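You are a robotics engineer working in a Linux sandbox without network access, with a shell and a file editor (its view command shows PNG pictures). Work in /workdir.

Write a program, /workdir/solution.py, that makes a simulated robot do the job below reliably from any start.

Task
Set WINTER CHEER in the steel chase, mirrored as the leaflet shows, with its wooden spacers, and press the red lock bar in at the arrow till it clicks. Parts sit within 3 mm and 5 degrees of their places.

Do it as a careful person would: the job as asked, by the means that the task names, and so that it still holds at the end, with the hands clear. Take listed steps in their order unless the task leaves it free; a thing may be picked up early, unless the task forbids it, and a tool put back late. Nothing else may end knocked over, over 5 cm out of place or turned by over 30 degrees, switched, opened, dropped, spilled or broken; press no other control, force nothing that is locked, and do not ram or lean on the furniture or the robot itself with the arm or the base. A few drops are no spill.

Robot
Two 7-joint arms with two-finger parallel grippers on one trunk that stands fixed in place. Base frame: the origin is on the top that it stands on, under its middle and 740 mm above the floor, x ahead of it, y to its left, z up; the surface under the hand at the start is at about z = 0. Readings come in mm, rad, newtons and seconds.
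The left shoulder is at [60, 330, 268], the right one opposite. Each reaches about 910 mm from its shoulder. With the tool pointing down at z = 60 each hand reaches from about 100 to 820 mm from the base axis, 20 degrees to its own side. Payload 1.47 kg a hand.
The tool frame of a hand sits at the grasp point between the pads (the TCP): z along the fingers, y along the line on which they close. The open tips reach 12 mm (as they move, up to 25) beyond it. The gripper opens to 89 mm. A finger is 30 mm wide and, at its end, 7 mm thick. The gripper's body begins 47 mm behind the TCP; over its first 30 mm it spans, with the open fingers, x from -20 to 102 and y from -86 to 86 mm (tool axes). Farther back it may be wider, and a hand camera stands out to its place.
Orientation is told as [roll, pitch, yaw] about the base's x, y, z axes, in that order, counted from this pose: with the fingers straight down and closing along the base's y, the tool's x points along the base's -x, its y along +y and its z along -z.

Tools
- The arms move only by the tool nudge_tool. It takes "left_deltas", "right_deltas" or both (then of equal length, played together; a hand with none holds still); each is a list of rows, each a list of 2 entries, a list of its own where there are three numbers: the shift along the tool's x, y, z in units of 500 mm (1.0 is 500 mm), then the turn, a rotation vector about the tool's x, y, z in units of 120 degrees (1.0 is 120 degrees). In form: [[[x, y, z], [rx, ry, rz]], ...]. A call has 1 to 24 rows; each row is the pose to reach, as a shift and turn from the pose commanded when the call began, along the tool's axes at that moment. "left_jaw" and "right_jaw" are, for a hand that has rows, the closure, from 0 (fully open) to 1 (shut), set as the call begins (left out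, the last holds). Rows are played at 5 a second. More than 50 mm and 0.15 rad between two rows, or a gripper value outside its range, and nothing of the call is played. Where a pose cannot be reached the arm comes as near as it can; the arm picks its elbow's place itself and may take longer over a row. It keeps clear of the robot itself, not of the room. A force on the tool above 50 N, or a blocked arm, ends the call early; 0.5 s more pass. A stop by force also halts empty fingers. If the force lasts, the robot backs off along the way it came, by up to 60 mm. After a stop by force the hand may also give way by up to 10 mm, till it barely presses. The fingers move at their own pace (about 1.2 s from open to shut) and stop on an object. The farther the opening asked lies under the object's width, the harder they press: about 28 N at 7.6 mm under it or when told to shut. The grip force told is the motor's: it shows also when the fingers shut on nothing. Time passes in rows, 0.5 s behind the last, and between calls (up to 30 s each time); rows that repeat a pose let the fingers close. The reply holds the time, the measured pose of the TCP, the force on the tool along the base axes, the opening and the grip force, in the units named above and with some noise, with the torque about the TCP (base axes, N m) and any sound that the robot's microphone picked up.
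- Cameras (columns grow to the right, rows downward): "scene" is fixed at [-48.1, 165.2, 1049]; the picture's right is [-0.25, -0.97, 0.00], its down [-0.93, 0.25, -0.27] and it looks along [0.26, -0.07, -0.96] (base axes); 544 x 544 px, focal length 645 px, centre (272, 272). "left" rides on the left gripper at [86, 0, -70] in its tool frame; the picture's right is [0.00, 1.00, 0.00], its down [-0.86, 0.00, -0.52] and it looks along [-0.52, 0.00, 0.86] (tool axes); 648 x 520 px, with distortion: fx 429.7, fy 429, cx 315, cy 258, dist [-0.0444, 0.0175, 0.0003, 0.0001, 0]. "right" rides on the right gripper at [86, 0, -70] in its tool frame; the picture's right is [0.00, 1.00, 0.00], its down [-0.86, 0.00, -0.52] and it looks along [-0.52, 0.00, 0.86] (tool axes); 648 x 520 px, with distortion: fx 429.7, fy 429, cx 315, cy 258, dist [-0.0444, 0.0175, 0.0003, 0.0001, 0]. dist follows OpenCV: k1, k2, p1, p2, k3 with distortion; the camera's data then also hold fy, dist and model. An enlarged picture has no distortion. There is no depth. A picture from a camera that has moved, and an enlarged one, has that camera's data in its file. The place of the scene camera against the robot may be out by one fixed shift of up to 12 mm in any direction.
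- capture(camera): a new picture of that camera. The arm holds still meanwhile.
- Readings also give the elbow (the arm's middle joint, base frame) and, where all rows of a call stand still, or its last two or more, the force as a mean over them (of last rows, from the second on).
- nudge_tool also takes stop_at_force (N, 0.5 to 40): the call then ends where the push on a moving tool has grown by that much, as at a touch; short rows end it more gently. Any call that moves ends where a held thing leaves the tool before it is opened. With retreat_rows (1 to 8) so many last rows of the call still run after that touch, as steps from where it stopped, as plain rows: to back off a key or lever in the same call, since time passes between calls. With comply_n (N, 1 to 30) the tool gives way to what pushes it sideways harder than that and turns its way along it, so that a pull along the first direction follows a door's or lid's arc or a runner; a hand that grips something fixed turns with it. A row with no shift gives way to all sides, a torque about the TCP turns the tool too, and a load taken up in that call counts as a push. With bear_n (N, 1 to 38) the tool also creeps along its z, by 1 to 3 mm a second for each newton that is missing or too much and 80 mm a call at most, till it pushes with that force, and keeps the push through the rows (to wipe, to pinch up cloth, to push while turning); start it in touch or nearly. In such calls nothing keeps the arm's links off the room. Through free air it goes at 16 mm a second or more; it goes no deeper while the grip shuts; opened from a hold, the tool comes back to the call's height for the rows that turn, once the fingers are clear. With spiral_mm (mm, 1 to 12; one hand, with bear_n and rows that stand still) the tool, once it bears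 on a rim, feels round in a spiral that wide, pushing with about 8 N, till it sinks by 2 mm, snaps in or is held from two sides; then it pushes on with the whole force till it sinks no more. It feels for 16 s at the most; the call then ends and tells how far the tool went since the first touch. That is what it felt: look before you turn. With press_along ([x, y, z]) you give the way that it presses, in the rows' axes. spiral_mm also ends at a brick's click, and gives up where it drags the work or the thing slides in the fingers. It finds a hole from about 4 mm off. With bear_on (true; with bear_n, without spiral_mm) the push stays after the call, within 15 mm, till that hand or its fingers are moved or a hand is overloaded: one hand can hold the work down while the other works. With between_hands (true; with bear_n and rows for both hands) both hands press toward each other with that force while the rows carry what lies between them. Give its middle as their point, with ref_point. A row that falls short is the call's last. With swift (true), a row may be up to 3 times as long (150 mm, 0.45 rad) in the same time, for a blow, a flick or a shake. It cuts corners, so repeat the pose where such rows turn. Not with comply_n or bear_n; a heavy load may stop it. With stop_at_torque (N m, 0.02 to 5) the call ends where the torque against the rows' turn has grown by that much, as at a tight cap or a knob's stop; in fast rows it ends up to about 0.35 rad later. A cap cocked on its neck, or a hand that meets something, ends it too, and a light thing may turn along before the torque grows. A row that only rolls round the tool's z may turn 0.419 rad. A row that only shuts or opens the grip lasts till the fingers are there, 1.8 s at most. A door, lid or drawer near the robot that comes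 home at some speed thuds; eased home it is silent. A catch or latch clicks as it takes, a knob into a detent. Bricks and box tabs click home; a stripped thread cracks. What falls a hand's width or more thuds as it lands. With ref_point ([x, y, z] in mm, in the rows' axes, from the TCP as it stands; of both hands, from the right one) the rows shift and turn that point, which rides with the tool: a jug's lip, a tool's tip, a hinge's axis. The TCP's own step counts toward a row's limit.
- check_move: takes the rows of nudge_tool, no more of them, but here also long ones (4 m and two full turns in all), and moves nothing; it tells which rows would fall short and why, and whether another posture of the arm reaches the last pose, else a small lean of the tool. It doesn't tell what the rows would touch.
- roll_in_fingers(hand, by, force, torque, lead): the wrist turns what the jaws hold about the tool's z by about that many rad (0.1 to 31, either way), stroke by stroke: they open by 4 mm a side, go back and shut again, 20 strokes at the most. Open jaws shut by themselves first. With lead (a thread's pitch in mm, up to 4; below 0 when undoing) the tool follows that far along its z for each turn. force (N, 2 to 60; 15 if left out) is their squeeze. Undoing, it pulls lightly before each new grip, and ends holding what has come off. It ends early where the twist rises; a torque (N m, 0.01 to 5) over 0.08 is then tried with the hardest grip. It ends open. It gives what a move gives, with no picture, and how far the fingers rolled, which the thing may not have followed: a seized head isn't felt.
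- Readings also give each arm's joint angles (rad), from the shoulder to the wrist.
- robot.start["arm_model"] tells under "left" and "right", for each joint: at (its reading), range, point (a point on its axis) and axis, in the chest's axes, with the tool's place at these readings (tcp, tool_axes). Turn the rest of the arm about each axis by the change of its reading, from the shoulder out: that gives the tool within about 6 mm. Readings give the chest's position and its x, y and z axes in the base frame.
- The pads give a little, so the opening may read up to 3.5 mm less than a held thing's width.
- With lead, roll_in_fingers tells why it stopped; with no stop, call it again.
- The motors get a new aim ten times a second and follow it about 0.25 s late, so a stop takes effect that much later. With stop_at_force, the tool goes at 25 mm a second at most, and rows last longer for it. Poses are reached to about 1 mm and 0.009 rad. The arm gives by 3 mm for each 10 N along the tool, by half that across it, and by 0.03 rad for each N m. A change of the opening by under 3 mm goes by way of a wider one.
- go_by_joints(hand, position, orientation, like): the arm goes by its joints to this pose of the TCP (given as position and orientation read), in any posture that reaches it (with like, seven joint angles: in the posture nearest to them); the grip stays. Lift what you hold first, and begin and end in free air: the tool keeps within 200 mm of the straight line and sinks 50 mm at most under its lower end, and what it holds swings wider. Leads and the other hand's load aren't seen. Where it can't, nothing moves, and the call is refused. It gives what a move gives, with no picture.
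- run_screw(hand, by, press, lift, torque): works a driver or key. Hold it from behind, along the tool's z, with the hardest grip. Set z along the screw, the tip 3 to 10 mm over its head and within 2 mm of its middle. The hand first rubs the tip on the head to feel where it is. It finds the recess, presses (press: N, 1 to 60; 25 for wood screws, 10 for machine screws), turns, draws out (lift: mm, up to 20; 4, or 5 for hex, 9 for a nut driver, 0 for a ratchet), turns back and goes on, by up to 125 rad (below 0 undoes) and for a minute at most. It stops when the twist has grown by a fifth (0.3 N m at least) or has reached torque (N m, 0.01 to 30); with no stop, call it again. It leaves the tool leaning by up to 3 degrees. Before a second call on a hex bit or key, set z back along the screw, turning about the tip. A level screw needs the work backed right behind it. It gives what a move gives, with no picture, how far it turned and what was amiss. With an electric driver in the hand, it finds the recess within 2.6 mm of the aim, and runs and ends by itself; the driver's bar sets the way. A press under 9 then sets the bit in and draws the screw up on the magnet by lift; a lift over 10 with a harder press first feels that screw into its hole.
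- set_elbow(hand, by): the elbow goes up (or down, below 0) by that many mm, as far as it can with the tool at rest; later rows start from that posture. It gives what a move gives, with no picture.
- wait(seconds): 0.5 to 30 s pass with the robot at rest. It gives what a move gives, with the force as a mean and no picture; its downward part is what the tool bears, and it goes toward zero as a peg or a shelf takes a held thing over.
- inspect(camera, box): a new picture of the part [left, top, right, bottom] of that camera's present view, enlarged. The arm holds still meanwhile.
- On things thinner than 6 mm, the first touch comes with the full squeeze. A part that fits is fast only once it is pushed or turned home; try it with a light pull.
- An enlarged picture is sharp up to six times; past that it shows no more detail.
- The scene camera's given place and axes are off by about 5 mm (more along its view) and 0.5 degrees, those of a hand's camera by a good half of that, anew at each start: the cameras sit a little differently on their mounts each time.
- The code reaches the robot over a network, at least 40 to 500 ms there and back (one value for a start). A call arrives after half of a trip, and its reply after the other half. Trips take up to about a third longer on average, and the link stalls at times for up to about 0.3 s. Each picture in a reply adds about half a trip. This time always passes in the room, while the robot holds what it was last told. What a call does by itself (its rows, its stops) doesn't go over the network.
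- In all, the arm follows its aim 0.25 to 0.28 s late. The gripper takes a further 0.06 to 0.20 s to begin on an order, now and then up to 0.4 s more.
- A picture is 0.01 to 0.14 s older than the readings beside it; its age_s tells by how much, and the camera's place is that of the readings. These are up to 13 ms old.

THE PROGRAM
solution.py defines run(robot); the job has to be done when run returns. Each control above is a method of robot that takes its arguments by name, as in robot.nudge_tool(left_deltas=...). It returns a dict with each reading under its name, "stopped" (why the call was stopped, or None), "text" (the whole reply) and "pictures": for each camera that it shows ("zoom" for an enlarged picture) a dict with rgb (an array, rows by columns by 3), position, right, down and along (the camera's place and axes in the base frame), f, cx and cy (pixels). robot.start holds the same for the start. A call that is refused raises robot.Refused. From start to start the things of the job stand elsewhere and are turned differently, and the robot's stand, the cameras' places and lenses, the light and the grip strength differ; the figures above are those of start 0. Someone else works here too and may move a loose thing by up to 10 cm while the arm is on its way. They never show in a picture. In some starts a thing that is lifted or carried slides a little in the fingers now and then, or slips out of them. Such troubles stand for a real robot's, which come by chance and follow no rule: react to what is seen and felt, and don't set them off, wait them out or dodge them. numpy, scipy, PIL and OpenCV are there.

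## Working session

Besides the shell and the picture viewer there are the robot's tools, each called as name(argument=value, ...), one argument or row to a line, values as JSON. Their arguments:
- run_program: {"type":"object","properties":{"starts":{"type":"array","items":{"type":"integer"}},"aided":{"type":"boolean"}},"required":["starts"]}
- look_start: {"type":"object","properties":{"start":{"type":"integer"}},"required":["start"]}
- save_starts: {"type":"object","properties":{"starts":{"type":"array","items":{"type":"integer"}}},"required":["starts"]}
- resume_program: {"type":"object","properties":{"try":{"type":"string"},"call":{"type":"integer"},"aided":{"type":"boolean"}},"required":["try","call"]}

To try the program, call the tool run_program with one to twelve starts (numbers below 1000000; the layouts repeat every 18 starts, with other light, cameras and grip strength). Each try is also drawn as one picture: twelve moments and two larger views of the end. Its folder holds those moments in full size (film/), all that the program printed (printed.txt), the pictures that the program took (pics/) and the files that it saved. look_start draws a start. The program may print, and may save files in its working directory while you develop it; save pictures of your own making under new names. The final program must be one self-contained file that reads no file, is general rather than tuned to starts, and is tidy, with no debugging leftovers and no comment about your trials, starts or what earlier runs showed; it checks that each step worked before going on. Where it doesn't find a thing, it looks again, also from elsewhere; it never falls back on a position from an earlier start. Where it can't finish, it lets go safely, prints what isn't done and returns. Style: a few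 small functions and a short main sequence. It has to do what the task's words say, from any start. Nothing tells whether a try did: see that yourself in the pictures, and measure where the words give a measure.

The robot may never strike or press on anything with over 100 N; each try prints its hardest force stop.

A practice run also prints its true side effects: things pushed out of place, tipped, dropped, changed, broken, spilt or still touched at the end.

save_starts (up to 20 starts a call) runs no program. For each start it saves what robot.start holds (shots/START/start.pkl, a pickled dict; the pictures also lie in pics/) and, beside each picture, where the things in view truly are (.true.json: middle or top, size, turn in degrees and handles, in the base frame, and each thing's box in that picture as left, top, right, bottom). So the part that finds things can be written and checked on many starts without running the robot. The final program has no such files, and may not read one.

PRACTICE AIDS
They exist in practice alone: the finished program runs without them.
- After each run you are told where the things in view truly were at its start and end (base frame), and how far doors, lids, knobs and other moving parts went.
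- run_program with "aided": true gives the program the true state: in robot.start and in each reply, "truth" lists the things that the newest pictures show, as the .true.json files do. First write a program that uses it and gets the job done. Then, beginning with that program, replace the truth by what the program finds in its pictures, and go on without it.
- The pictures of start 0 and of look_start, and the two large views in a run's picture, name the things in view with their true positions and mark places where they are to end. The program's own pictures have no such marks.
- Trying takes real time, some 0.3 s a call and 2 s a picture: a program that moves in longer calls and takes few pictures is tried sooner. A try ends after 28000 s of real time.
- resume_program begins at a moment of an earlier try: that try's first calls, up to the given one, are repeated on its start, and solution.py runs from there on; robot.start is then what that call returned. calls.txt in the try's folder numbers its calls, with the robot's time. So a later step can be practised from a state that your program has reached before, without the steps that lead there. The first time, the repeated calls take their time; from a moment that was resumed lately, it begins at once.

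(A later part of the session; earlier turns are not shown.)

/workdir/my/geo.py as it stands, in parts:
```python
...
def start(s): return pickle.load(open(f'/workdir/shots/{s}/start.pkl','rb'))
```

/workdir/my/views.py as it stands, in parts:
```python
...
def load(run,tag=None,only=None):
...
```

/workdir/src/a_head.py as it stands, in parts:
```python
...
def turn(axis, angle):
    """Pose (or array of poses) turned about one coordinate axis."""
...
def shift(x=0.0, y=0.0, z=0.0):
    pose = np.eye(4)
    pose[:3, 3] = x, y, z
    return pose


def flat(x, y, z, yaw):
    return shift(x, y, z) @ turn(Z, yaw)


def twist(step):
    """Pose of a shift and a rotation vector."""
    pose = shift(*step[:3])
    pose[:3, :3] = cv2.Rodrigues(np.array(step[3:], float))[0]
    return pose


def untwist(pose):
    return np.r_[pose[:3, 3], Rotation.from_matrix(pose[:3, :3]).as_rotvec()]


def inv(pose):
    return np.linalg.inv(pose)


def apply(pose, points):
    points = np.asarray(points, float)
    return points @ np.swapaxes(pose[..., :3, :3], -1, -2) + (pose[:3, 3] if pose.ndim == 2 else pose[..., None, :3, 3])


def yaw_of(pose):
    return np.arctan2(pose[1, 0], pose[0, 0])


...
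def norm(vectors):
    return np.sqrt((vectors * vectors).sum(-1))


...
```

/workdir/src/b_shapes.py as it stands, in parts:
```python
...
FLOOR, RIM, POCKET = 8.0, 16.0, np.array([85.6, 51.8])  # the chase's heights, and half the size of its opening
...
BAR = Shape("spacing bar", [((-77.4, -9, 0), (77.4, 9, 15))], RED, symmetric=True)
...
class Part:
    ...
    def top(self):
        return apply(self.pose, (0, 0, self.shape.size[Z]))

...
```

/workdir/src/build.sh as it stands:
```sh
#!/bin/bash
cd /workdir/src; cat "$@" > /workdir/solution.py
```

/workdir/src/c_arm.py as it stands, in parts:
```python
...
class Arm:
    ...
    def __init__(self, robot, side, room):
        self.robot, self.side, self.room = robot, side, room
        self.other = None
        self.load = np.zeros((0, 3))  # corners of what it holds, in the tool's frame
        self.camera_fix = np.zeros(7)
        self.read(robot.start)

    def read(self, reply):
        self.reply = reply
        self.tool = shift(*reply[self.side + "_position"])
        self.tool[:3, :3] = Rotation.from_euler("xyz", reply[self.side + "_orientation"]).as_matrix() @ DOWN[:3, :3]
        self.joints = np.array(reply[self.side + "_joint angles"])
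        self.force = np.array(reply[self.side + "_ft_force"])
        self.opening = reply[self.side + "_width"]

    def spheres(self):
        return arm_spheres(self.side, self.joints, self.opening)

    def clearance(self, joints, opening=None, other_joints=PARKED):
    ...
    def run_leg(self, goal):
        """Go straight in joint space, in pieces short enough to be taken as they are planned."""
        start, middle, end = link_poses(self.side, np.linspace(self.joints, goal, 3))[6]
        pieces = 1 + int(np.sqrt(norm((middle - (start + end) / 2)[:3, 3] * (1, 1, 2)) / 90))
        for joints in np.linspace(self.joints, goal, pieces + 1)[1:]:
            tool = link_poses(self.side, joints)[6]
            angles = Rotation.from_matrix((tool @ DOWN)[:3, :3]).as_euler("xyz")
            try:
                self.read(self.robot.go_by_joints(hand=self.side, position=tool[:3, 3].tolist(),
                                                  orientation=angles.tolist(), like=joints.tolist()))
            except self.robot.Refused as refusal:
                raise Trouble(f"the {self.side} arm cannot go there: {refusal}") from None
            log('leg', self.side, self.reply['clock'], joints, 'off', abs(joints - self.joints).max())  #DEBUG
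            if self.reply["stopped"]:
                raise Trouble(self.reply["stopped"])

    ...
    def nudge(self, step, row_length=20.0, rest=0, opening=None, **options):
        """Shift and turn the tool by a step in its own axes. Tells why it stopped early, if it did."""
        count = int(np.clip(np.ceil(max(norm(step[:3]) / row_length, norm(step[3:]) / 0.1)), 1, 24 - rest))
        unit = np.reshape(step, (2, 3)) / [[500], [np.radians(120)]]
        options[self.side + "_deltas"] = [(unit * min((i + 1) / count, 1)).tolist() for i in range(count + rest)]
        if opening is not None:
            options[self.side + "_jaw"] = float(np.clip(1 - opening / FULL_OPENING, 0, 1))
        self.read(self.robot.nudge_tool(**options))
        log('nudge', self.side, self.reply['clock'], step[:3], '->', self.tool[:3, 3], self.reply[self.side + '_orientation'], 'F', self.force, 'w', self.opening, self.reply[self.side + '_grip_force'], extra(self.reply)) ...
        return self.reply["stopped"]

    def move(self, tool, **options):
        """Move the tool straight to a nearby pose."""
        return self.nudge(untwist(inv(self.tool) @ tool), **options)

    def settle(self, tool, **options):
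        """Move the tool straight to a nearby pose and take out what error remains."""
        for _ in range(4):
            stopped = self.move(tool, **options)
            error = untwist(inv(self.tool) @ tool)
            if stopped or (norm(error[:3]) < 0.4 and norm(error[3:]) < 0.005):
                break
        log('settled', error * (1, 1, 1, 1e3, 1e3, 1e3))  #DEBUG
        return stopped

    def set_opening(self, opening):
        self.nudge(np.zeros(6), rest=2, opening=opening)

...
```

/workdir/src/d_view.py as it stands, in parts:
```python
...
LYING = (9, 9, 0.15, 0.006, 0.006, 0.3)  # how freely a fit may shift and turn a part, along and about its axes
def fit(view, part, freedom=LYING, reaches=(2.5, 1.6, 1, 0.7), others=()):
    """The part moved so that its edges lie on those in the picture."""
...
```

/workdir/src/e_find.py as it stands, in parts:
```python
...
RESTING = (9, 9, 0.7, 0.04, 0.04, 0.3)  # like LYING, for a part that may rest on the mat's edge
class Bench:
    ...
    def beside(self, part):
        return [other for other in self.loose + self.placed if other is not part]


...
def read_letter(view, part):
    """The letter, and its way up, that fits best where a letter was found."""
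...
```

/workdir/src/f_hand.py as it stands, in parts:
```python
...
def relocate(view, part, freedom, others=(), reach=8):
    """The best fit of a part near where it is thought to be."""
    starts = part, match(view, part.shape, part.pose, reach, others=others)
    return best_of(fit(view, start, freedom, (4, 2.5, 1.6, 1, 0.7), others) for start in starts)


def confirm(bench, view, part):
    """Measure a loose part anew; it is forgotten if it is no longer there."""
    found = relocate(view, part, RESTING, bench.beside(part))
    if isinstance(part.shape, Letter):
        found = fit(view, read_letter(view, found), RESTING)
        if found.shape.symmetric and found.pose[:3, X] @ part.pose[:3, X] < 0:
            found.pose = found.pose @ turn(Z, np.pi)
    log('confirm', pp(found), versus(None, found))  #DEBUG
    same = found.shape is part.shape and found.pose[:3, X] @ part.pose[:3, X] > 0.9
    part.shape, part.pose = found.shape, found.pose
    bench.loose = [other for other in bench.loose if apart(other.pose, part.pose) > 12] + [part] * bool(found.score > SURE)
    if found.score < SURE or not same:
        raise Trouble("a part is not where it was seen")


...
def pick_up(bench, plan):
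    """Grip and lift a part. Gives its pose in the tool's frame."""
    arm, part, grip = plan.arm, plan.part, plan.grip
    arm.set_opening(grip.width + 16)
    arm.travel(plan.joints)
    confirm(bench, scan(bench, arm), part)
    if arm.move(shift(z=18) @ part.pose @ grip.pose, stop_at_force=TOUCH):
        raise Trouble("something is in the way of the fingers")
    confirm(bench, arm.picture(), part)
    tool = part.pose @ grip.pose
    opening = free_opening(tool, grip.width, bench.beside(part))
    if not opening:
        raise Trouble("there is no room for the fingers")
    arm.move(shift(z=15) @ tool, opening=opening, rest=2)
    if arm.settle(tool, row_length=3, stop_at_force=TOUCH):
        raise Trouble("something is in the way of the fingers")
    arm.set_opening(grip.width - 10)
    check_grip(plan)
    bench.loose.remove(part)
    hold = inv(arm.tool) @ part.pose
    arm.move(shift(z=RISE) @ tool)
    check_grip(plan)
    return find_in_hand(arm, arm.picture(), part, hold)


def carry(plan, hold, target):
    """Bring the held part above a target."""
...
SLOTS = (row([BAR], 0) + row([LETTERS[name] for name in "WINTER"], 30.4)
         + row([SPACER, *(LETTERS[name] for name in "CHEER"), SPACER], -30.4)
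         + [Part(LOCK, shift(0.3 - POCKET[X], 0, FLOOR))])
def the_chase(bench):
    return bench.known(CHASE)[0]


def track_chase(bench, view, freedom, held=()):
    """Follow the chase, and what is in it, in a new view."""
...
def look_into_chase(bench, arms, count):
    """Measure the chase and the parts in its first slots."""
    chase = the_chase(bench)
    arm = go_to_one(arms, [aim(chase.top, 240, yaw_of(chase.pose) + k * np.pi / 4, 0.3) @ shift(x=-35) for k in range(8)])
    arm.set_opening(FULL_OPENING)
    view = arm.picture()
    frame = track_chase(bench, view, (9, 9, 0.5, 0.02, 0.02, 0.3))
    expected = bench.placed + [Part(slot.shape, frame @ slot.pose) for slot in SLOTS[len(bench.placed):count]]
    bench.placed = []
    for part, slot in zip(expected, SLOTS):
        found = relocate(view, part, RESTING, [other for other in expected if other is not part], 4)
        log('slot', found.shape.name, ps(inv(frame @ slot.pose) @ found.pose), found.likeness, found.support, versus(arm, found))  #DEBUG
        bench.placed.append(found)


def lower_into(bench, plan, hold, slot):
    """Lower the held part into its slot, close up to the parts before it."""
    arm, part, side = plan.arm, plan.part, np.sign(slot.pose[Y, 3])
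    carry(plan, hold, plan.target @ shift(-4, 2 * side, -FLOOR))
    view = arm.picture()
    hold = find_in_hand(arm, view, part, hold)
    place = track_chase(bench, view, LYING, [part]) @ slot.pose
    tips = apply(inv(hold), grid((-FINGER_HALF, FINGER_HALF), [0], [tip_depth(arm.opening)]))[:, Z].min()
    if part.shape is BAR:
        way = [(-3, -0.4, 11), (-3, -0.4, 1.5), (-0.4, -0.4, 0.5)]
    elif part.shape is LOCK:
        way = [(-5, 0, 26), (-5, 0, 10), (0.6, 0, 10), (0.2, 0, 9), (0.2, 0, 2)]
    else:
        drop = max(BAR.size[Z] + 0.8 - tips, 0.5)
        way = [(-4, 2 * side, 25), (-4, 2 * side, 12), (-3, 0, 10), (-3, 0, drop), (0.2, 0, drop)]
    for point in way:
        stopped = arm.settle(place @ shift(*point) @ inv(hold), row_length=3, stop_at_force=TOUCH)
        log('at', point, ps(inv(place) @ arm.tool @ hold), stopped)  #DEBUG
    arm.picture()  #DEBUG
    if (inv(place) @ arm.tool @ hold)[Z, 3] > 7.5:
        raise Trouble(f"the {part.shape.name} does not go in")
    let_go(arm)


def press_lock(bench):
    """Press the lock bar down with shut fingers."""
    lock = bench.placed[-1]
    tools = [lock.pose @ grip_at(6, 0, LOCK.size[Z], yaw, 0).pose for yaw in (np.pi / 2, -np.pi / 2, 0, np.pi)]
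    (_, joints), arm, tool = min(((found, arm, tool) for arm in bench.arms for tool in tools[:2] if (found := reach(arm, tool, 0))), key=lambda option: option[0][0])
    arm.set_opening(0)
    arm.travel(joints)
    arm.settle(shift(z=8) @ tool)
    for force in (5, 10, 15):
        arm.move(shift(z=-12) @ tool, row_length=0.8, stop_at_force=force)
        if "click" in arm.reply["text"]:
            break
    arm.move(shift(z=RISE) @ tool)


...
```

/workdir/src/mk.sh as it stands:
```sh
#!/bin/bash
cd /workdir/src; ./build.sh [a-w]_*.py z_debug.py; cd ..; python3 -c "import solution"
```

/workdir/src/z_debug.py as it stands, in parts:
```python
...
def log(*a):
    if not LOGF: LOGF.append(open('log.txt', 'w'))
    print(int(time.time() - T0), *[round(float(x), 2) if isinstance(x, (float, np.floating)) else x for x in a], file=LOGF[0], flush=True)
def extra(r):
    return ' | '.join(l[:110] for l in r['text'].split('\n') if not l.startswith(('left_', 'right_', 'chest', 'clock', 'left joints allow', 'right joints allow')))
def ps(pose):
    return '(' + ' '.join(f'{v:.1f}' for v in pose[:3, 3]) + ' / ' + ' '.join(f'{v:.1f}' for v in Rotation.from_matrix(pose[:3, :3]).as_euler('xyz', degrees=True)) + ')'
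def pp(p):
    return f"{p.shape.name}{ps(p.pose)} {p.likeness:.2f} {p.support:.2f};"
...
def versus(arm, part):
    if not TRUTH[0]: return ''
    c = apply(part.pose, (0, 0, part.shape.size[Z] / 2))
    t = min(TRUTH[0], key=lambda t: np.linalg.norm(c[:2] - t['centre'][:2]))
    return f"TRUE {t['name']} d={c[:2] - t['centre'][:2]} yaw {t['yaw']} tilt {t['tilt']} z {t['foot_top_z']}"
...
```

```bash
cd /workdir/src; python3 - <<'EOF'
import re
s=open('c_arm.py').read()
s=s.replace('''        self.camera_fix = np.zeros(7)
        self.read(robot.start)

    def read(self, reply):
        self.reply = reply
''','''        self.camera_fix = np.zeros(7)
        self.read(robot.start)

    def read(self, reply, commanded=None):
        self.reply = reply
''')
s=s.replace('''        self.opening = reply[self.side + "_width"]

''','''        self.opening = reply[self.side + "_width"]
        reached = commanded is not None and not reply["stopped"] and norm(untwist(inv(commanded) @ self.tool)) < 3
        self.commanded = commanded if reached else self.tool

''')
s=s.replace('''orientation=angles.tolist(), like=joints.tolist()))''','''orientation=angles.tolist(), like=joints.tolist()), tool)''')
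s=s.replace('''log('leg', self.side, self.reply['clock'], joints, 'off', abs(joints - self.joints).max())''','''log('leg', self.side, self.reply['clock'], ps(self.tool), 'off', abs(joints - self.joints).max(), 'err', self.tool[:3, 3] - tool[:3, 3], 'w', self.opening, extra(self.reply))''')
s=s.replace('''        self.read(self.robot.nudge_tool(**options))
        log('nudge', self.side, self.reply['clock'], step[:3], '->', self.tool[:3, 3], self.reply[self.side + '_orientation'], 'F',''','''        self.read(self.robot.nudge_tool(**options), self.commanded @ twist(step))
        log('nudge', self.side, self.reply['clock'], step[:3], '->', ps(self.tool), 'err', self.tool[:3, 3] - self.commanded[:3, 3], 'F',''')
s=s.replace('''return self.nudge(untwist(inv(self.tool) @ tool), **options)''','''return self.nudge(untwist(inv(self.commanded) @ tool), **options)''')
a=s.index('    def settle('); b=s.index('    def set_opening')
s=s[:a]+s[b:]
open('c_arm.py','w').write(s)

s=open('f_hand.py').read()
s=s.replace('arm.settle(','arm.move(')
s=s.replace('''    found = relocate(view, part, RESTING, bench.beside(part))
    if isinstance(part.shape, Letter):
        found = fit(view, read_letter(view, found), RESTING)
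        if found.shape.symmetric and found.pose[:3, X] @ part.pose[:3, X] < 0:
            found.pose = found.pose @ turn(Z, np.pi)
''','''    found = relocate(view, part, RESTING, bench.beside(part))
    if isinstance(part.shape, Letter):
        found = fit(view, read_letter(view, found), RESTING)
        if found.shape.symmetric and found.pose[:3, X] @ part.pose[:3, X] < 0:
            found.pose = found.pose @ turn(Z, np.pi)
    ground = bench.room.ground(apply(found.pose, found.shape.corners + 5 * np.sign(found.shape.corners)))
    if not np.ptp(ground) and abs(found.pose[Z, 3] - ground[0]) < 2:
        level = Part(found.shape, flat(*found.top[:2], ground[0], yaw_of(found.pose)))
        found = fit(view, level, others=bench.beside(part))
''')
s=s.replace('''    place = track_chase(bench, view, LYING, [part]) @ slot.pose
''','''    place = the_chase(bench).pose @ slot.pose
    seen = fit(view, the_chase(bench), (0.5, 0.5, 0.2, 0.004, 0.004, 0.004), (1.6, 1, 0.7), [*bench.beside(the_chase(bench)), part])  #DEBUG
    log('chase near', pp(seen), ps(inv(the_chase(bench).pose) @ seen.pose))  #DEBUG
''')
s=s.replace('''    carry(plan, hold, plan.target @ shift(-4, 2 * side, -FLOOR))''','''    carry(plan, hold, plan.target @ shift(-6, 4 * side, -FLOOR))''')
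s=s.replace('''drop = max(BAR.size[Z] + 0.8 - tips, 0.5)
        way = [(-4, 2 * side, 25), (-4, 2 * side, 12), (-3, 0, 10), (-3, 0, drop), (0.2, 0, drop)]''','''drop = max(BAR.size[Z] + 1 - tips, 0.5)
        way = [(-6, 4 * side, 26), (-6, 4 * side, 11), (-4, 0, 10), (-4, 0, drop), (0.4, 0, drop)]''')
s=s.replace('''    lock = bench.placed[-1]
    tools = [lock.pose @ grip_at''','''    tools = [the_chase(bench).pose @ SLOTS[-1].pose @ grip_at''')
s=s.replace('arm.move(shift(z=8) @ tool)','arm.move(shift(z=12) @ tool)').replace('shift(z=-12) @ tool, row_length=0.8','shift(z=-6) @ tool, row_length=0.8')
s=s.replace('''if "click" in arm.reply["text"]:''','''if "snap" in arm.reply["text"] or "click" in arm.reply["text"]:''')
s=s.replace('''found = relocate(view, part, RESTING, [other for other in expected if other is not part], 4)
        log('slot', found.shape.name, ps(inv(frame @ slot.pose) @ found.pose), found.likeness, found.support, versus(arm, found))''','''found = relocate(view, Part(slot.shape, frame @ slot.pose), LYING, [other for other in expected if other is not part], 4)
        log('slot', found.shape.name, ps(inv(frame @ slot.pose) @ found.pose), found.likeness, found.support, versus(arm, found))''')
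open('f_hand.py','w').write(s)
EOF
./mk.sh; grep -n "settle" *.py; python3 - <<'EOF'
import pickle
d=pickle.load(open('/workdir/shots/0/start.pkl','rb')); print(d.keys())
EOF
```

```text
dict_keys(['stopped', 'text', 'clock', 'left_position', 'left_orientation', 'left_ft_force', 'left_torque', 'left_width', 'left_grip_force', 'left_joint angles', 'left_elbow', 'right_position', 'right_orientation', 'right_ft_force', 'right_torque', 'right_width', 'right_grip_force', 'right_joint angles', 'right_elbow', 'chest position', 'chest axes', 'pictures', 'arm_model'])
```

run_program(
  starts=[0,1,2,4,10,14],
  aided=true,
)

```text
start 0: the program crashed; ended at 247 s after 151 calls; force stops 0; side effects: none; picture: runs/012_start0/film.png
truly, at the start (base frame, mm): steel chase middle [321.0, 1.0, 8.0], turned -89.0 degrees; letter w block middle [443.0, -65.0, 12.0], turned 94.0 degrees; letter i block middle [86.0, 188.0, 10.0], turned 178.0 degrees; letter n block middle [79.0, -113.0, 10.0], turned -92.0 degrees; letter t block middle [193.0, -28.0, 10.0], turned 134.0 degrees; letter e block middle [104.0, 48.0, 10.0], turned 87.0 degrees; letter r block middle [364.0, -199.0, 12.0], turned 58.0 degrees; spacing block middle [201.0, 149.0, 8.0], turned 85.0 degrees; letter c block middle [428.0, -214.0, 12.0], turned -97.0 degrees; letter h block middle [193.0, 210.0, 10.0], turned 82.0 degrees; letter e block middle [449.0, 381.0, 12.0], turned 70.0 degrees; letter e block middle [312.0, -317.0, 10.0], turned 76.0 degrees; letter r block middle [469.0, 237.0, 12.0], turned -2.0 degrees; spacing block middle [183.0, -142.0, 7.0], turned 77.0 degrees; spacing bar middle [329.0, 143.0, 8.0], turned -179.0 degrees; lock bar middle [378.0, 269.0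, 10.0], turned -21.0 degrees
truly, at the end (base frame, mm): steel chase middle [321.0, 1.0, 8.0], turned -89.0 degrees; letter w block middle [351.0, -64.0, 20.0], turned -89.0 degrees; letter i block middle [86.0, 188.0, 10.0], turned 178.0 degrees; letter n block middle [79.0, -113.0, 10.0], turned -92.0 degrees; letter t block middle [193.0, -28.0, 10.0], turned 134.0 degrees; letter e block middle [104.0, 48.0, 10.0], turned 87.0 degrees; letter r block middle [364.0, -199.0, 12.0], turned 58.0 degrees; spacing block middle [201.0, 149.0, 8.0], turned 85.0 degrees; letter h block middle [193.0, 210.0, 10.0], turned 82.0 degrees; letter e block middle [449.0, 381.0, 12.0], turned 70.0 degrees; letter e block middle [312.0, -317.0, 10.0], turned 76.0 degrees; letter r block middle [469.0, 237.0, 12.0], turned -2.0 degrees; spacing block middle [183.0, -142.0, 7.0], turned 77.0 degrees; spacing bar middle [320.0, -7.0, 16.0], turned 91.0 degrees; lock bar middle [378.0, 269.0, 10.0], turned -21.0 degrees; letter m block middle [271.0, -179.0, 12.0], turned -93.0 degrees
Traceback (most recent call last):
  File "solution.py", line 1260, in run
    set_next(bench)
    ~~~~~~~~^^^^^^^
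  File "solution.py", line 1248, in set_next
    raise Trouble(f"the {slot.shape.name} could not be set")
<run_path>.Trouble: the I could not be set

start 1: the program crashed; ended at 1017 s after 541 calls; force stops 0; side effects: none; picture: runs/012_start1/film.png
truly, at the start (base frame, mm): steel chase middle [274.0, -6.0, 8.0], turned -91.0 degrees; letter w block middle [387.0, -276.0, 12.0], turned -81.0 degrees; letter i block middle [174.0, 151.0, 12.0], turned 142.0 degrees; letter n block middle [159.0, -29.0, 11.0], turned 85.0 degrees; letter t block middle [149.0, -113.0, 11.0], turned -130.0 degrees; letter e block middle [502.0, 243.0, 10.0], turned 37.0 degrees; letter r block middle [278.0, -197.0, 12.0], turned 170.0 degrees; spacing block middle [145.0, 41.0, 7.0], turned -135.0 degrees; letter c block middle [77.0, -91.0, 10.0], turned -83.0 degrees; letter h block middle [437.0, 64.0, 12.0], turned -47.0 degrees; letter e block middle [399.0, 288.0, 12.0], turned 67.0 degrees; letter e block middle [157.0, -286.0, 11.0], turned 61.0 degrees; letter r block middle [91.0, -18.0, 10.0], turned 64.0 degrees; spacing block middle [176.0, -421.0, 7.0], turned 107.0 degrees; spacing bar middle [403.0, -55.0, 8.0], turned -70.0 degrees; lock bar middle [338.0, 187.0, 10.0], turned 129.0 degrees
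truly, at the end (base frame, mm): steel chase middle [274.0, -6.0, 8.0], turned -91.0 degrees; letter w block middle [303.0, -72.0, 20.0], turned -91.0 degrees; letter i block middle [304.0, -45.0, 20.0], turned -91.0 degrees; letter n block middle [305.0, -24.0, 20.0], turned -91.0 degrees; letter t block middle [305.0, 1.0, 20.0], turned -91.0 degrees; letter e block middle [244.0, -11.0, 20.0], turned -91.0 degrees; letter r block middle [305.0, 51.0, 20.0], turned -91.0 degrees; spacing block middle [243.0, -83.0, 17.0], turned 89.0 degrees; letter c block middle [243.0, -63.0, 20.0], turned -91.0 degrees; letter h block middle [243.0, -37.0, 20.0], turned -91.0 degrees; letter e block middle [306.0, 24.0, 20.0], turned -91.0 degrees; letter e block middle [244.0, 12.0, 20.0], turned -91.0 degrees; letter r block middle [91.0, -18.0, 10.0], turned 64.0 degrees; spacing block middle [176.0, -421.0, 7.0], turned 107.0 degrees; spacing bar middle [274.0, -13.0, 16.0], turned 89.0 degrees; lock bar middle [338.0, 187.0, 10.0], turned 129.0 degrees
Traceback (most recent call last):
  File "solution.py", line 1260, in run
    set_next(bench)
    ~~~~~~~~^^^^^^^
  File "solution.py", line 1248, in set_next
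    raise Trouble(f"the {slot.shape.name} could not be set")
<run_path>.Trouble: the R could not be set

start 2: the program ran to its end; ended at 1106 s after 733 calls; force stops 0; side effects: none; picture: runs/012_start2/film.png
truly, at the start (base frame, mm): steel chase middle [315.0, 32.0, 8.0], turned -91.0 degrees; letter w block middle [355.0, -153.0, 12.0], turned -80.0 degrees; letter i block middle [521.0, 377.0, 10.0], turned -133.0 degrees; letter n block middle [114.0, -51.0, 10.0], turned 19.0 degrees; letter t block middle [184.0, 119.0, 10.0], turned -174.0 degrees; letter e block middle [193.0, 227.0, 10.0], turned 166.0 degrees; letter r block middle [277.0, -337.0, 10.0], turned -180.0 degrees; spacing block middle [415.0, 225.0, 9.0], turned -36.0 degrees; letter c block middle [200.0, -167.0, 11.0], turned 92.0 degrees; letter h block middle [465.0, -59.0, 12.0], turned -87.0 degrees; letter e block middle [465.0, 294.0, 12.0], turned -131.0 degrees; letter e block middle [467.0, 97.0, 12.0], turned 131.0 degrees; letter r block middle [350.0, 178.0, 12.0], turned 33.0 degrees; spacing block middle [251.0, -284.0, 9.0], turned -80.0 degrees; spacing bar middle [414.0, 45.0, 8.0], turned -91.0 degrees; lock bar middle [374.0, 326.0, 10.0], turned 131.0 degrees
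truly, at the end (base frame, mm): steel chase middle [315.0, 32.0, 8.0], turned -91.0 degrees; letter w block middle [344.0, -34.0, 20.0], turned -91.0 degrees; letter i block middle [345.0, -7.0, 20.0], turned -91.0 degrees; letter n block middle [345.0, 13.0, 20.0], turned 89.0 degrees; letter t block middle [346.0, 38.0, 20.0], turned -91.0 degrees; letter e block middle [346.0, 62.0, 20.0], turned -91.0 degrees; letter r block middle [285.0, 73.0, 20.0], turned -91.0 degrees; spacing block middle [283.0, -46.0, 17.0], turned 89.0 degrees; letter c block middle [284.0, -26.0, 20.0], turned -91.0 degrees; letter h block middle [284.0, 1.0, 20.0], turned -91.0 degrees; letter e block middle [284.0, 25.0, 20.0], turned -91.0 degrees; letter e block middle [285.0, 48.0, 20.0], turned -91.0 degrees; letter r block middle [347.0, 86.0, 20.0], turned -91.0 degrees; spacing block middle [286.0, 94.0, 17.0], turned 90.0 degrees; spacing bar middle [315.0, 23.0, 16.0], turned 89.0 degrees; lock bar middle [317.0, 117.0, 18.0], turned -91.0 degrees

start 4: the program crashed; ended at 1080 s after 616 calls; force stops 0; side effects: wt w00 is still touched; picture: runs/012_start4/film.png
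truly, at the start (base frame, mm): steel chase middle [312.0, -10.0, 8.0], turned -90.0 degrees; letter w block middle [175.0, -66.0, 10.0], turned 74.0 degrees; letter i block middle [442.0, -106.0, 12.0], turned 16.0 degrees; letter n block middle [82.0, -61.0, 10.0], turned -152.0 degrees; letter t block middle [125.0, -152.0, 10.0], turned 80.0 degrees; letter e block middle [152.0, 8.0, 10.0], turned 149.0 degrees; letter r block middle [318.0, -307.0, 12.0], turned 111.0 degrees; spacing block middle [478.0, 183.0, 9.0], turned -21.0 degrees; letter c block middle [341.0, -407.0, 10.0], turned 83.0 degrees; letter h block middle [213.0, 129.0, 11.0], turned 85.0 degrees; letter e block middle [132.0, 62.0, 10.0], turned 90.0 degrees; letter e block middle [359.0, -158.0, 12.0], turned 79.0 degrees; letter r block middle [491.0, -13.0, 12.0], turned 4.0 degrees; spacing block middle [560.0, -345.0, 7.0], turned -85.0 degrees; spacing bar middle [427.0, 104.0, 8.0], turned -92.0 degrees; lock bar middle [378.0, 248.0, 10.0], turned -54.0 degrees
truly, at the end (base frame, mm): steel chase middle [312.0, -10.0, 8.0], turned -90.0 degrees; letter w block middle [500.0, -285.0, 731.0], turned 6.0 degrees; letter i block middle [442.0, -106.0, 12.0], turned 16.0 degrees; letter n block middle [82.0, -61.0, 10.0], turned -152.0 degrees; letter t block middle [125.0, -152.0, 10.0], turned 80.0 degrees; letter e block middle [152.0, 8.0, 10.0], turned 149.0 degrees; letter r block middle [318.0, -307.0, 12.0], turned 111.0 degrees; spacing block middle [478.0, 183.0, 9.0], turned -21.0 degrees; letter c block middle [341.0, -407.0, 10.0], turned 83.0 degrees; letter h block middle [213.0, 129.0, 11.0], turned 85.0 degrees; letter e block middle [132.0, 62.0, 10.0], turned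 90.0 degrees; letter e block middle [359.0, -158.0, 12.0], turned 79.0 degrees; letter r block middle [491.0, -13.0, 12.0], turned 4.0 degrees; spacing block middle [560.0, -345.0, 7.0], turned -85.0 degrees; spacing bar middle [312.0, -17.0, 16.0], turned 90.0 degrees; lock bar middle [378.0, 248.0, 10.0], turned -54.0 degrees
Traceback (most recent call last):
  File "solution.py", line 1260, in run
    set_next(bench)
    ~~~~~~~~^^^^^^^
  File "solution.py", line 1248, in set_next
    raise Trouble(f"the {slot.shape.name} could not be set")
<run_path>.Trouble: the W could not be set

start 10: the program crashed; ended at 347 s after 233 calls; force stops 0; side effects: none; picture: runs/012_start10/film.png
truly, at the start (base frame, mm): steel chase middle [216.0, 30.0, 8.0], turned -91.0 degrees; letter w block middle [51.0, -118.0, 10.0], turned 179.0 degrees; letter i block middle [241.0, 267.0, 12.0], turned 128.0 degrees; letter n block middle [257.0, -136.0, 12.0], turned 122.0 degrees; letter t block middle [382.0, 41.0, 12.0], turned 95.0 degrees; letter e block middle [80.0, 237.0, 10.0], turned -51.0 degrees; letter r block middle [222.0, -318.0, 10.0], turned 49.0 degrees; spacing block middle [353.0, 216.0, 9.0], turned 168.0 degrees; letter c block middle [202.0, 190.0, 12.0], turned 116.0 degrees; letter h block middle [440.0, 287.0, 10.0], turned -60.0 degrees; letter e block middle [14.0, 199.0, 10.0], turned 151.0 degrees; letter e block middle [106.0, -218.0, 11.0], turned -170.0 degrees; letter r block middle [100.0, 30.0, 11.0], turned -29.0 degrees; spacing block middle [333.0, -194.0, 9.0], turned -94.0 degrees; spacing bar middle [324.0, 94.0, 8.0], turned -93.0 degrees; lock bar middle [246.0, 368.0, 10.0], turned -95.0 degrees
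truly, at the end (base frame, mm): steel chase middle [216.0, 30.0, 8.0], turned -91.0 degrees; letter w block middle [245.0, -36.0, 20.0], turned -91.0 degrees; letter i block middle [245.0, -9.0, 20.0], turned -91.0 degrees; letter n block middle [246.0, 11.0, 20.0], turned -91.0 degrees; letter t block middle [246.0, 37.0, 20.0], turned -90.0 degrees; letter e block middle [80.0, 237.0, 10.0], turned -51.0 degrees; letter r block middle [222.0, -318.0, 10.0], turned 49.0 degrees; spacing block middle [353.0, 216.0, 9.0], turned 168.0 degrees; letter c block middle [202.0, 190.0, 12.0], turned 116.0 degrees; letter h block middle [440.0, 287.0, 10.0], turned -60.0 degrees; letter e block middle [14.0, 199.0, 10.0], turned 151.0 degrees; letter e block middle [106.0, -218.0, 11.0], turned -170.0 degrees; letter r block middle [100.0, 30.0, 11.0], turned -29.0 degrees; spacing block middle [333.0, -194.0, 9.0], turned -94.0 degrees; spacing bar middle [215.0, 22.0, 16.0], turned 89.0 degrees; lock bar middle [246.0, 368.0, 10.0], turned -95.0 degrees
Traceback (most recent call last):
  File "solution.py", line 1260, in run
    set_next(bench)
    ~~~~~~~~^^^^^^^
  File "solution.py", line 1248, in set_next
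    raise Trouble(f"the {slot.shape.name} could not be set")
<run_path>.Trouble: the E could not be set

start 14: the program crashed; ended at 1474 s after 918 calls; force stops 0; side effects: wt e04 is still touched; picture: runs/012_start14/film.png
truly, at the start (base frame, mm): steel chase middle [223.0, -163.0, 7.0], turned -1.0 degrees; letter i block middle [297.0, -43.0, 12.0], turned 36.0 degrees; letter n block middle [224.0, -25.0, 12.0], turned -153.0 degrees; letter t block middle [372.0, -432.0, 12.0], turned 138.0 degrees; letter e block middle [429.0, 50.0, 12.0], turned -49.0 degrees; letter r block middle [231.0, -454.0, 12.0], turned 49.0 degrees; spacing block middle [365.0, -257.0, 9.0], turned -60.0 degrees; letter c block middle [454.0, -437.0, 11.0], turned 102.0 degrees; letter h block middle [101.0, -56.0, 10.0], turned -103.0 degrees; letter e block middle [183.0, 56.0, 12.0], turned 79.0 degrees; letter e block middle [427.0, -266.0, 12.0], turned -41.0 degrees; letter r block middle [111.0, 29.0, 10.0], turned 12.0 degrees; spacing bar middle [377.0, -95.0, 8.0], turned 102.0 degrees; lock bar middle [382.0, 124.0, 10.0], turned -88.0 degrees; leaflet middle [576.0, -156.0, 131.0], turned -88.0 degrees; letter f block middle [378.0, -316.0, 12.0], turned -89.0 degrees
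truly, at the end (base frame, mm): steel chase middle [223.0, -163.0, 7.0], turned -1.0 degrees; letter w block middle [289.0, -134.0, 20.0], turned -1.0 degrees; letter i block middle [262.0, -133.0, 19.0], turned 179.0 degrees; letter n block middle [241.0, -133.0, 19.0], turned -1.0 degrees; letter t block middle [216.0, -132.0, 19.0], turned -1.0 degrees; letter e block middle [500.0, -286.0, 741.0], turned 6.0 degrees; letter r block middle [168.0, -132.0, 18.0], turned -1.0 degrees; spacing block middle [301.0, -195.0, 17.0], turned 179.0 degrees; letter c block middle [280.0, -195.0, 19.0], turned -1.0 degrees; letter h block middle [254.0, -193.0, 19.0], turned -1.0 degrees; letter e block middle [229.0, -194.0, 19.0], turned -1.0 degrees; letter e block middle [193.0, -132.0, 18.0], turned -1.0 degrees; letter r block middle [111.0, 29.0, 10.0], turned 12.0 degrees; spacing bar middle [231.0, -163.0, 15.0], turned -1.0 degrees; lock bar middle [382.0, 124.0, 10.0], turned -88.0 degrees; letter u block middle [222.0, 119.0, 12.0], turned -93.0 degrees
Traceback (most recent call last):
  File "solution.py", line 1260, in run
    set_next(bench)
    ~~~~~~~~^^^^^^^
  File "solution.py", line 1248, in set_next
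    raise Trouble(f"the {slot.shape.name} could not be set")
<run_path>.Trouble: the E could not be set
```

```bash
cd /workdir; for s in 0 1 2 4 10 14; do echo "== $s $(tail -1 runs/012_start$s/log.txt | cut -d' ' -f1)"; grep -E 'TROUBLE|calibrated' runs/012_start$s/log.txt | cut -c1-170; done
```

```text
== 0 213
135 calibrated left 6 [ 0.92 -2.9   0.09  5.41  1.22 -0.04  0.53] 0.88 R(468.7 237.1 0.1 / 0.0 0.0 -1.9) 0.00 0.00; TRUE letter r block d=[-0.29  0.11] yaw -2.0 tilt 0 z 
151 calibrated right 6 [ 0.35 -1.71  5.15 -3.77  4.55  0.74  1.4 ] 0.9 R(363.6 -198.4 0.3 / -0.0 -0.2 57.8) 0.00 0.00; TRUE letter r block d=[-0.45  0.58] yaw 58.0 tilt 0
205 TROUBLE the right arm cannot go there: it found no way there; nothing moved
206 TROUBLE the right arm cannot go there: it found no way there; nothing moved
208 TROUBLE the right arm cannot go there: it found no way there; nothing moved
209 TROUBLE the right arm cannot go there: it found no way there; nothing moved
211 TROUBLE the right arm cannot go there: it found no way there; nothing moved
212 TROUBLE the right arm cannot go there: it found no way there; nothing moved
== 1 711
161 calibrated left 6 [-1.03  1.42 -0.85  0.79  0.02 -0.17  0.06] 0.92 E(399.1 288.1 0.5 / -0.1 -0.1 67.0) 0.00 0.00; TRUE letter e block d=[0.13 0.15] yaw 67.0 tilt 0 z 
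180 calibrated right 6 [-1.5  -1.79  1.46  0.37  1.32  1.74  0.43] 0.96 F(377.7 -166.3 0.3 / 0.1 -0.1 -88.6) 0.00 0.00; TRUE letter r block d=[99.72 30.69] yaw 170.0 tilt
248 TROUBLE stopped (right hand): the held thing left the tool; the commanded pose is now the measured one
322 TROUBLE the N is not seen in the fingers
611 TROUBLE a part is not where it was seen
624 TROUBLE a part is not where it was seen
646 TROUBLE a part is not where it was seen
661 TROUBLE a part is not where it was seen
689 TROUBLE a part is not where it was seen
708 TROUBLE a part is not where it was seen
== 2 970
154 calibrated left 6 [ 0.76  0.18 -0.52  3.05  1.03  0.41  0.19] 0.89 R(350.0 177.8 0.0 / -0.0 0.0 33.0) 0.00 0.00; TRUE letter r block d=[-0.04 -0.21] yaw 33.0 tilt 0 z
170 calibrated right 6 [-0.55 -0.05 -0.29 -0.32 -4.5   2.88  0.23] 0.93 W(355.1 -153.0 0.3 / -0.0 -0.1 -80.6) 0.00 0.00; TRUE letter w block d=[0.08 0.04] yaw -80.0 tilt 
246 TROUBLE a part is not where it was seen
397 TROUBLE a part is not where it was seen
== 4 1076
147 calibrated left 6 [ 0.03  2.8  -2.4  -4.19  1.11  0.88  0.  ] 0.9 U(271.9 268.7 0.3 / 0.2 0.1 -92.5) 0.00 0.00; TRUE lock bar d=[-106.14   20.68] yaw -54.0 tilt 0 z [
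163 calibrated right 6 [-0.06 -1.26  1.43 -0.05  2.12 -2.09  0.46] 0.92 E(358.7 -157.7 0.2 / -0.1 -0.1 78.7) 0.00 0.00; TRUE letter e block d=[-0.33  0.29] yaw 79.0 tilt 
210 TROUBLE the W does not go in
359 TROUBLE not found: W
503 TROUBLE not found: W
651 TROUBLE not found: W
883 TROUBLE not found: W
1076 TROUBLE not found: W
== 10 277
137 calibrated left 6 [ 0.36 -0.94 -3.71  0.13 -2.12 -1.92 -0.69] 0.91 T(381.7 40.9 -0.1 / -0.0 -0.1 95.1) 0.00 0.00; TRUE letter t block d=[-0.33 -0.1 ] yaw 95.0 tilt 0 
153 calibrated right 6 [-1.9  -1.13  1.36  5.66 -1.08 -2.16  0.89] 0.92 F(327.7 -116.5 0.2 / 0.1 0.0 -88.8) 0.00 0.00; TRUE letter n block d=[70.64 19.46] yaw 122.0 tilt 
268 TROUBLE the right arm cannot go there: it found no way there; nothing moved
270 TROUBLE the right arm cannot go there: it found no way there; nothing moved
272 TROUBLE the right arm cannot go there: it found no way there; nothing moved
274 TROUBLE the right arm cannot go there: it found no way there; nothing moved
275 TROUBLE the right arm cannot go there: it found no way there; nothing moved
277 TROUBLE the right arm cannot go there: it found no way there; nothing moved
== 14 1607
191 calibrated left 6 [ 0.8  -2.56 -1.31  1.3  -0.6   1.51  0.08] 0.9 U(222.1 118.6 -0.2 / 0.1 0.0 -92.4) 0.00 0.00; TRUE letter e block d=[39.07 62.57] yaw 79.0 tilt 0 z
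208 calibrated right 6 [ 0.7   1.01 -6.1   2.68 -0.55  1.05 -1.01] 0.93 N(224.1 -24.5 -0.1 / 0.0 0.1 -152.7) 0.00 0.00; TRUE letter n block d=[0.04 0.45] yaw -153.0 tilt 
482 TROUBLE the right arm cannot go there: it found no way there; nothing moved
643 TROUBLE not found: E
856 TROUBLE not found: E
1083 TROUBLE not found: E
1335 TROUBLE not found: E
1607 TROUBLE not found: E
```

```bash
cd /workdir; L(){ grep -n -m1 -B$3 -A$4 "$2" runs/012_start$1/log.txt | grep -v -E ' (slot|view) ' | cut -c1-210; echo; }; L 0 TROUBLE 8 5; L 10 TROUBLE 10 4; L 14 TROUBLE 8 2; L 4 TROUBLE 24 1
```

```text
209-202 leg right 222.8 (294.1 -26.0 146.1 / 179.9 -17.0 45.7) off 0.01 err [-0.51 -0.1  -0.12] w 48.8 
210-203 nudge right 224.9 [0. 0. 0.] -> (294.1 -25.9 146.4 / 179.9 -17.0 45.5) err [-0.51  0.    0.18] F [ 0.1 -0.4 -1.3] w 88.7 0.0 
212-203 chase chase(320.5 0.7 0.2 / -0.0 0.0 -89.3) 0.93 0.90; change (-0.1 -0.0 0.3 / -0.0 0.1 0.1)
215-204 PLAN I(91.3 187.1 -2.1 / -0.3 -0.3 -2.7) 0.97 0.93; right (-10.2 0.0 36.9 / 180.0 0.0 180.0) 2.18 direct
216-204 nudge right 227.3 [0. 0. 0.] -> (294.3 -26.0 146.3 / 179.9 -17.0 45.5) err [-0.31 -0.1   0.08] F [-0.1  0.2  0.4] w 58.3 0.0 
217:205 TROUBLE the right arm cannot go there: it found no way there; nothing moved
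218-205 nudge right 229.4 [0. 0. 0.] -> (294.3 -26.0 146.3 / 179.9 -17.0 45.5) err [-0.31 -0.1   0.08] F [ 0.5  0.2 -0.4] w 62.8 0.1 
219-205 PLAN I(91.3 187.1 -2.1 / -0.3 -0.3 -2.7) 0.97 0.93; right (-10.2 0.0 36.9 / 180.0 0.0 180.0) 2.18 direct
220-206 nudge right 231.1 [0. 0. 0.] -> (294.3 -25.9 146.2 / 179.9 -17.0 45.5) err [-0.31  0.   -0.02] F [-0.7  0.2 -1. ] w 58.1 0.1 
221-206 TROUBLE the right arm cannot go there: it found no way there; nothing moved
222-207 nudge right 232.8 [0. 0. 0.] -> (294.3 -25.9 146.2 / 179.9 -17.0 45.5) err [-0.31  0.   -0.02] F [-0.4  0.2  0. ] w 62.7 0.1 

354-263 PLAN E(16.6 198.8 -3.4 / 0.8 0.5 150.8) 0.96 0.87; right (-5.9 0.0 36.9 / 180.0 0.0 180.0) 2.86 direct
355-264 nudge right 321.4 [0. 0. 0.] -> (478.1 -287.2 751.9 / 179.9 -48.1 6.1) err [ 0.58  0.91 -0.14] F [-0.1 -0.5  0.2] w 57.8 0.1 
356-265 leg left 323.3 (460.9 107.3 473.4 / -173.6 -30.9 -49.9) off 0.01 err [0.79 0.48 0.53] w 88.5 
357-266 leg left 325.2 (477.6 288.6 751.5 / 179.9 -48.0 -5.8) off 0.01 err [ 0.08  0.49 -0.54] w 88.5 
358-267 leg right 327.1 (526.8 -89.5 416.3 / -164.5 -18.3 -15.0) off 0.06 err [-0.55  0.32 -0.33] w 57.8 
359-268 leg right 328.9 (289.7 -54.9 83.9 / 179.1 -0.8 -29.3) off 0.05 err [-0.3   0.1   0.34] w 57.8 
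360:268 TROUBLE the right arm cannot go there: it found no way there; nothing moved
361-269 nudge right 330.4 [0. 0. 0.] -> (290.1 -54.9 83.9 / 179.1 -0.8 -29.3) err [0.1  0.1  0.34] F [ 0.5 -0.9  0.5] w 62.8 0.0 
362-269 PLAN E(16.6 198.8 -3.4 / 0.8 0.5 150.8) 0.96 0.87; right (-5.9 0.0 36.9 / 180.0 0.0 180.0) 2.86 direct
363-270 nudge right 332.2 [0. 0. 0.] -> (290.1 -54.9 83.8 / 179.1 -0.8 -29.3) err [0.1  0.1  0.24] F [ 0.  -0.5 -0.3] w 58.0 0.1 
364-270 TROUBLE the right arm cannot go there: it found no way there; nothing moved

682-475 nudge right 590.4 [0.1  0.11 3.56] -> (425.3 54.2 51.4 / -179.6 0.0 -49.2) err [-0.17 -0.54  0.17] F [-0.4  0.2  0.3] w 58.1 0.1 
683-476 nudge right 592.1 [ 0.03  0.07 15.  ] -> (425.2 54.9 35.7 / -179.6 -0.1 -49.2) err [-0.27  0.16 -0.53] F [ 0.  -0.2  0.5] w 58.1 0.1 
684-477 nudge right 593.7 [0. 0. 0.] -> (425.6 54.8 35.9 / -179.6 -0.1 -49.2) err [ 0.13  0.06 -0.33] F [ 0.2 -0.2 -0.1] w 42.0 20.4 
685-478 nudge right 595.0 [ -0.1   -0.21 -42.  ] -> (425.4 54.9 78.2 / -179.6 0.0 -49.2) err [-0.07  0.16 -0.03] F [-0.1 -0.4 -0.2] w 42.0 19.9 
687-479 in hand E(429.2 50.8 41.9 / 0.3 0.9 -49.2) 0.93 0.85; change (-0.1 0.1 0.2 / -0.0 0.7 -0.2)
688-481 leg right 597.3 (407.5 -15.6 174.1 / -175.3 -17.1 -28.0) off 0.2 err [-0.33  0.01  0.12] w 42.0 
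689-482 leg right 599.3 (290.0 -55.0 85.1 / -179.8 -1.6 -1.1) off 0.08 err [-0.    0.   -0.57] w 42.0 
690:482 TROUBLE the right arm cannot go there: it found no way there; nothing moved
691-484 leg right 601.9 (547.0 -179.1 455.4 / -168.6 -25.5 -12.2) off 0.05 err [ 0.25 -0.39  0.34] w 42.0 
692-485 leg right 603.9 (477.7 -288.0 751.8 / 180.0 -48.3 5.7) off 0.01 err [ 0.18  0.11 -0.24] w 42.0 

197-197 read ('W', 0.88, 0.88) ('M', 0.5, 0.65) ('W', 0.34, 0.56)
198-197 confirm W(175.6 -66.4 -1.9 / -0.0 -0.2 74.0) 0.95 0.81; TRUE letter w block d=[ 0.58 -0.45] yaw 74.0 tilt 0 z [-2.0, 21.0]
199-197 nudge right 228.8 [-0.51  0.38  2.62] -> (174.4 -66.8 49.6 / 179.8 -0.2 74.2) err [-1.16 -0.28 -0.38] F [ 0.2  0.4 -0.1] w 57.9 0.1 
200-198 nudge right 230.5 [-0.04 -0.   15.  ] -> (175.5 -66.3 34.0 / 179.8 -0.1 74.3) err [-0.06  0.22 -0.98] F [0.1 0.2 0.3] w 57.9 0.1 
201-199 nudge right 232.5 [0. 0. 0.] -> (175.5 -66.2 34.3 / 179.8 -0.2 74.2) err [-0.06  0.32 -0.68] F [-0.9  0.  -0.2] w 42.1 25.5 
202-200 nudge right 233.8 [  0.11   0.   -42.  ] -> (176.0 -67.2 75.9 / 179.8 -0.1 74.3) err [ 0.44 -0.68 -1.08] F [ 0.9 -0.1 -0.3] w 42.1 25.4 
204-201 in hand W(175.9 -67.4 39.9 / 0.3 -0.0 74.2) 0.91 0.69; change (0.0 0.2 0.2 / 0.2 0.0 0.1)
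205-202 leg right 236.2 (274.0 -51.2 131.4 / -176.3 -4.7 -9.4) off 0.02 err [ 0.1   0.16 -0.19] w 42.1 
206-204 leg right 238.3 (346.1 -69.0 77.9 / 180.0 0.0 -89.8) off 0.01 err [-0.49  0.27 -0.53] w 42.1 
208-205 in hand W(346.2 -68.3 41.6 / 0.2 0.2 -89.7) 0.90 0.81; change (-0.4 -0.0 -0.3 / -0.2 0.1 0.1)
209-205 chase near chase(311.6 -10.1 -0.0 / 0.1 -0.2 -89.9) 0.93 0.91; (0.4 -0.5 -0.4 / -0.1 -0.2 -0.0)
210-206 nudge right 240.1 [0.33 0.18 7.72] -> (346.2 -69.9 70.7 / -180.0 0.0 -89.7) err [-0.18 -0.3  -0.01] F [ 0.   0.3 -0.7] w 42.1 25.6 
211-206 at (-6, np.float64(4.0), 26) (-5.8 3.8 26.0 / 0.0 0.2 0.2) None
212-207 nudge right 242.0 [-0.06 -0.06 15.  ] -> (347.0 -70.4 57.6 / -180.0 0.0 -89.7) err [0. 0. 0.] F [-0.4  0.4  0.1] w 42.1 25.6 stopped in row 5 (right hand): the force on the tool changed by as much as wa
213-207 at (-6, np.float64(4.0), 11) (-5.3 4.6 12.9 / 0.0 0.2 0.2) stopped in row 5 (right hand): the force on the tool changed by as much as was asked; the commanded pose now lies on the row's line, as far alo
214-208 nudge right 243.5 [1.17 4.57 2.9 ] -> (344.6 -69.6 57.5 / -180.0 -0.3 -90.1) err [0. 0. 0.] F [-0.4 -0.1  0.6] w 42.1 25.3 stopped in row 2 (right hand): the force on the tool changed by as much as was 
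215-208 at (-4, 0, 10) (-5.9 2.2 12.8 / 0.0 -0.1 -0.2) stopped in row 2 (right hand): the force on the tool changed by as much as was asked; the commanded pose now lies on the row's line, as far along as the to
216-209 nudge right 244.7 [1.95 2.14 9.14] -> (344.7 -69.9 57.4 / 180.0 -0.1 -89.9) err [0. 0. 0.] F [-0.6  1.2  0.6] w 42.1 25.4 stopped in row 2 (right hand): the force on the tool changed by as much as was a
217-209 at (-4, 0, np.float64(3.6696691269722095)) (-5.7 2.3 12.7 / 0.0 0.1 0.0) stopped in row 2 (right hand): the force on the tool changed by as much as was asked; the commanded pose now lies on the row's li
218-209 nudge right 246.0 [6.07 2.25 9.05] -> (344.1 -70.7 56.6 / 179.9 -0.1 -89.8) err [0. 0. 0.] F [-3.7  0.7  1.4] w 42.1 26.1 stopped in row 3 (right hand): the force on the tool changed by as much as was a
219-209 at (0.4, 0, np.float64(3.6696691269722095)) (-4.9 1.6 11.9 / -0.1 0.1 0.1) stopped in row 3 (right hand): the force on the tool changed by as much as was asked; the commanded pose now lies on the row's 
221:210 TROUBLE the W does not go in
222-211 nudge right 247.5 [  0.04   0.04 -21.83] -> (344.4 -70.1 79.5 / -179.9 -0.1 -89.9) err [0.3  0.6  1.07] F [-0.1 -0.3 -0.3] w 42.1 25.2 
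```

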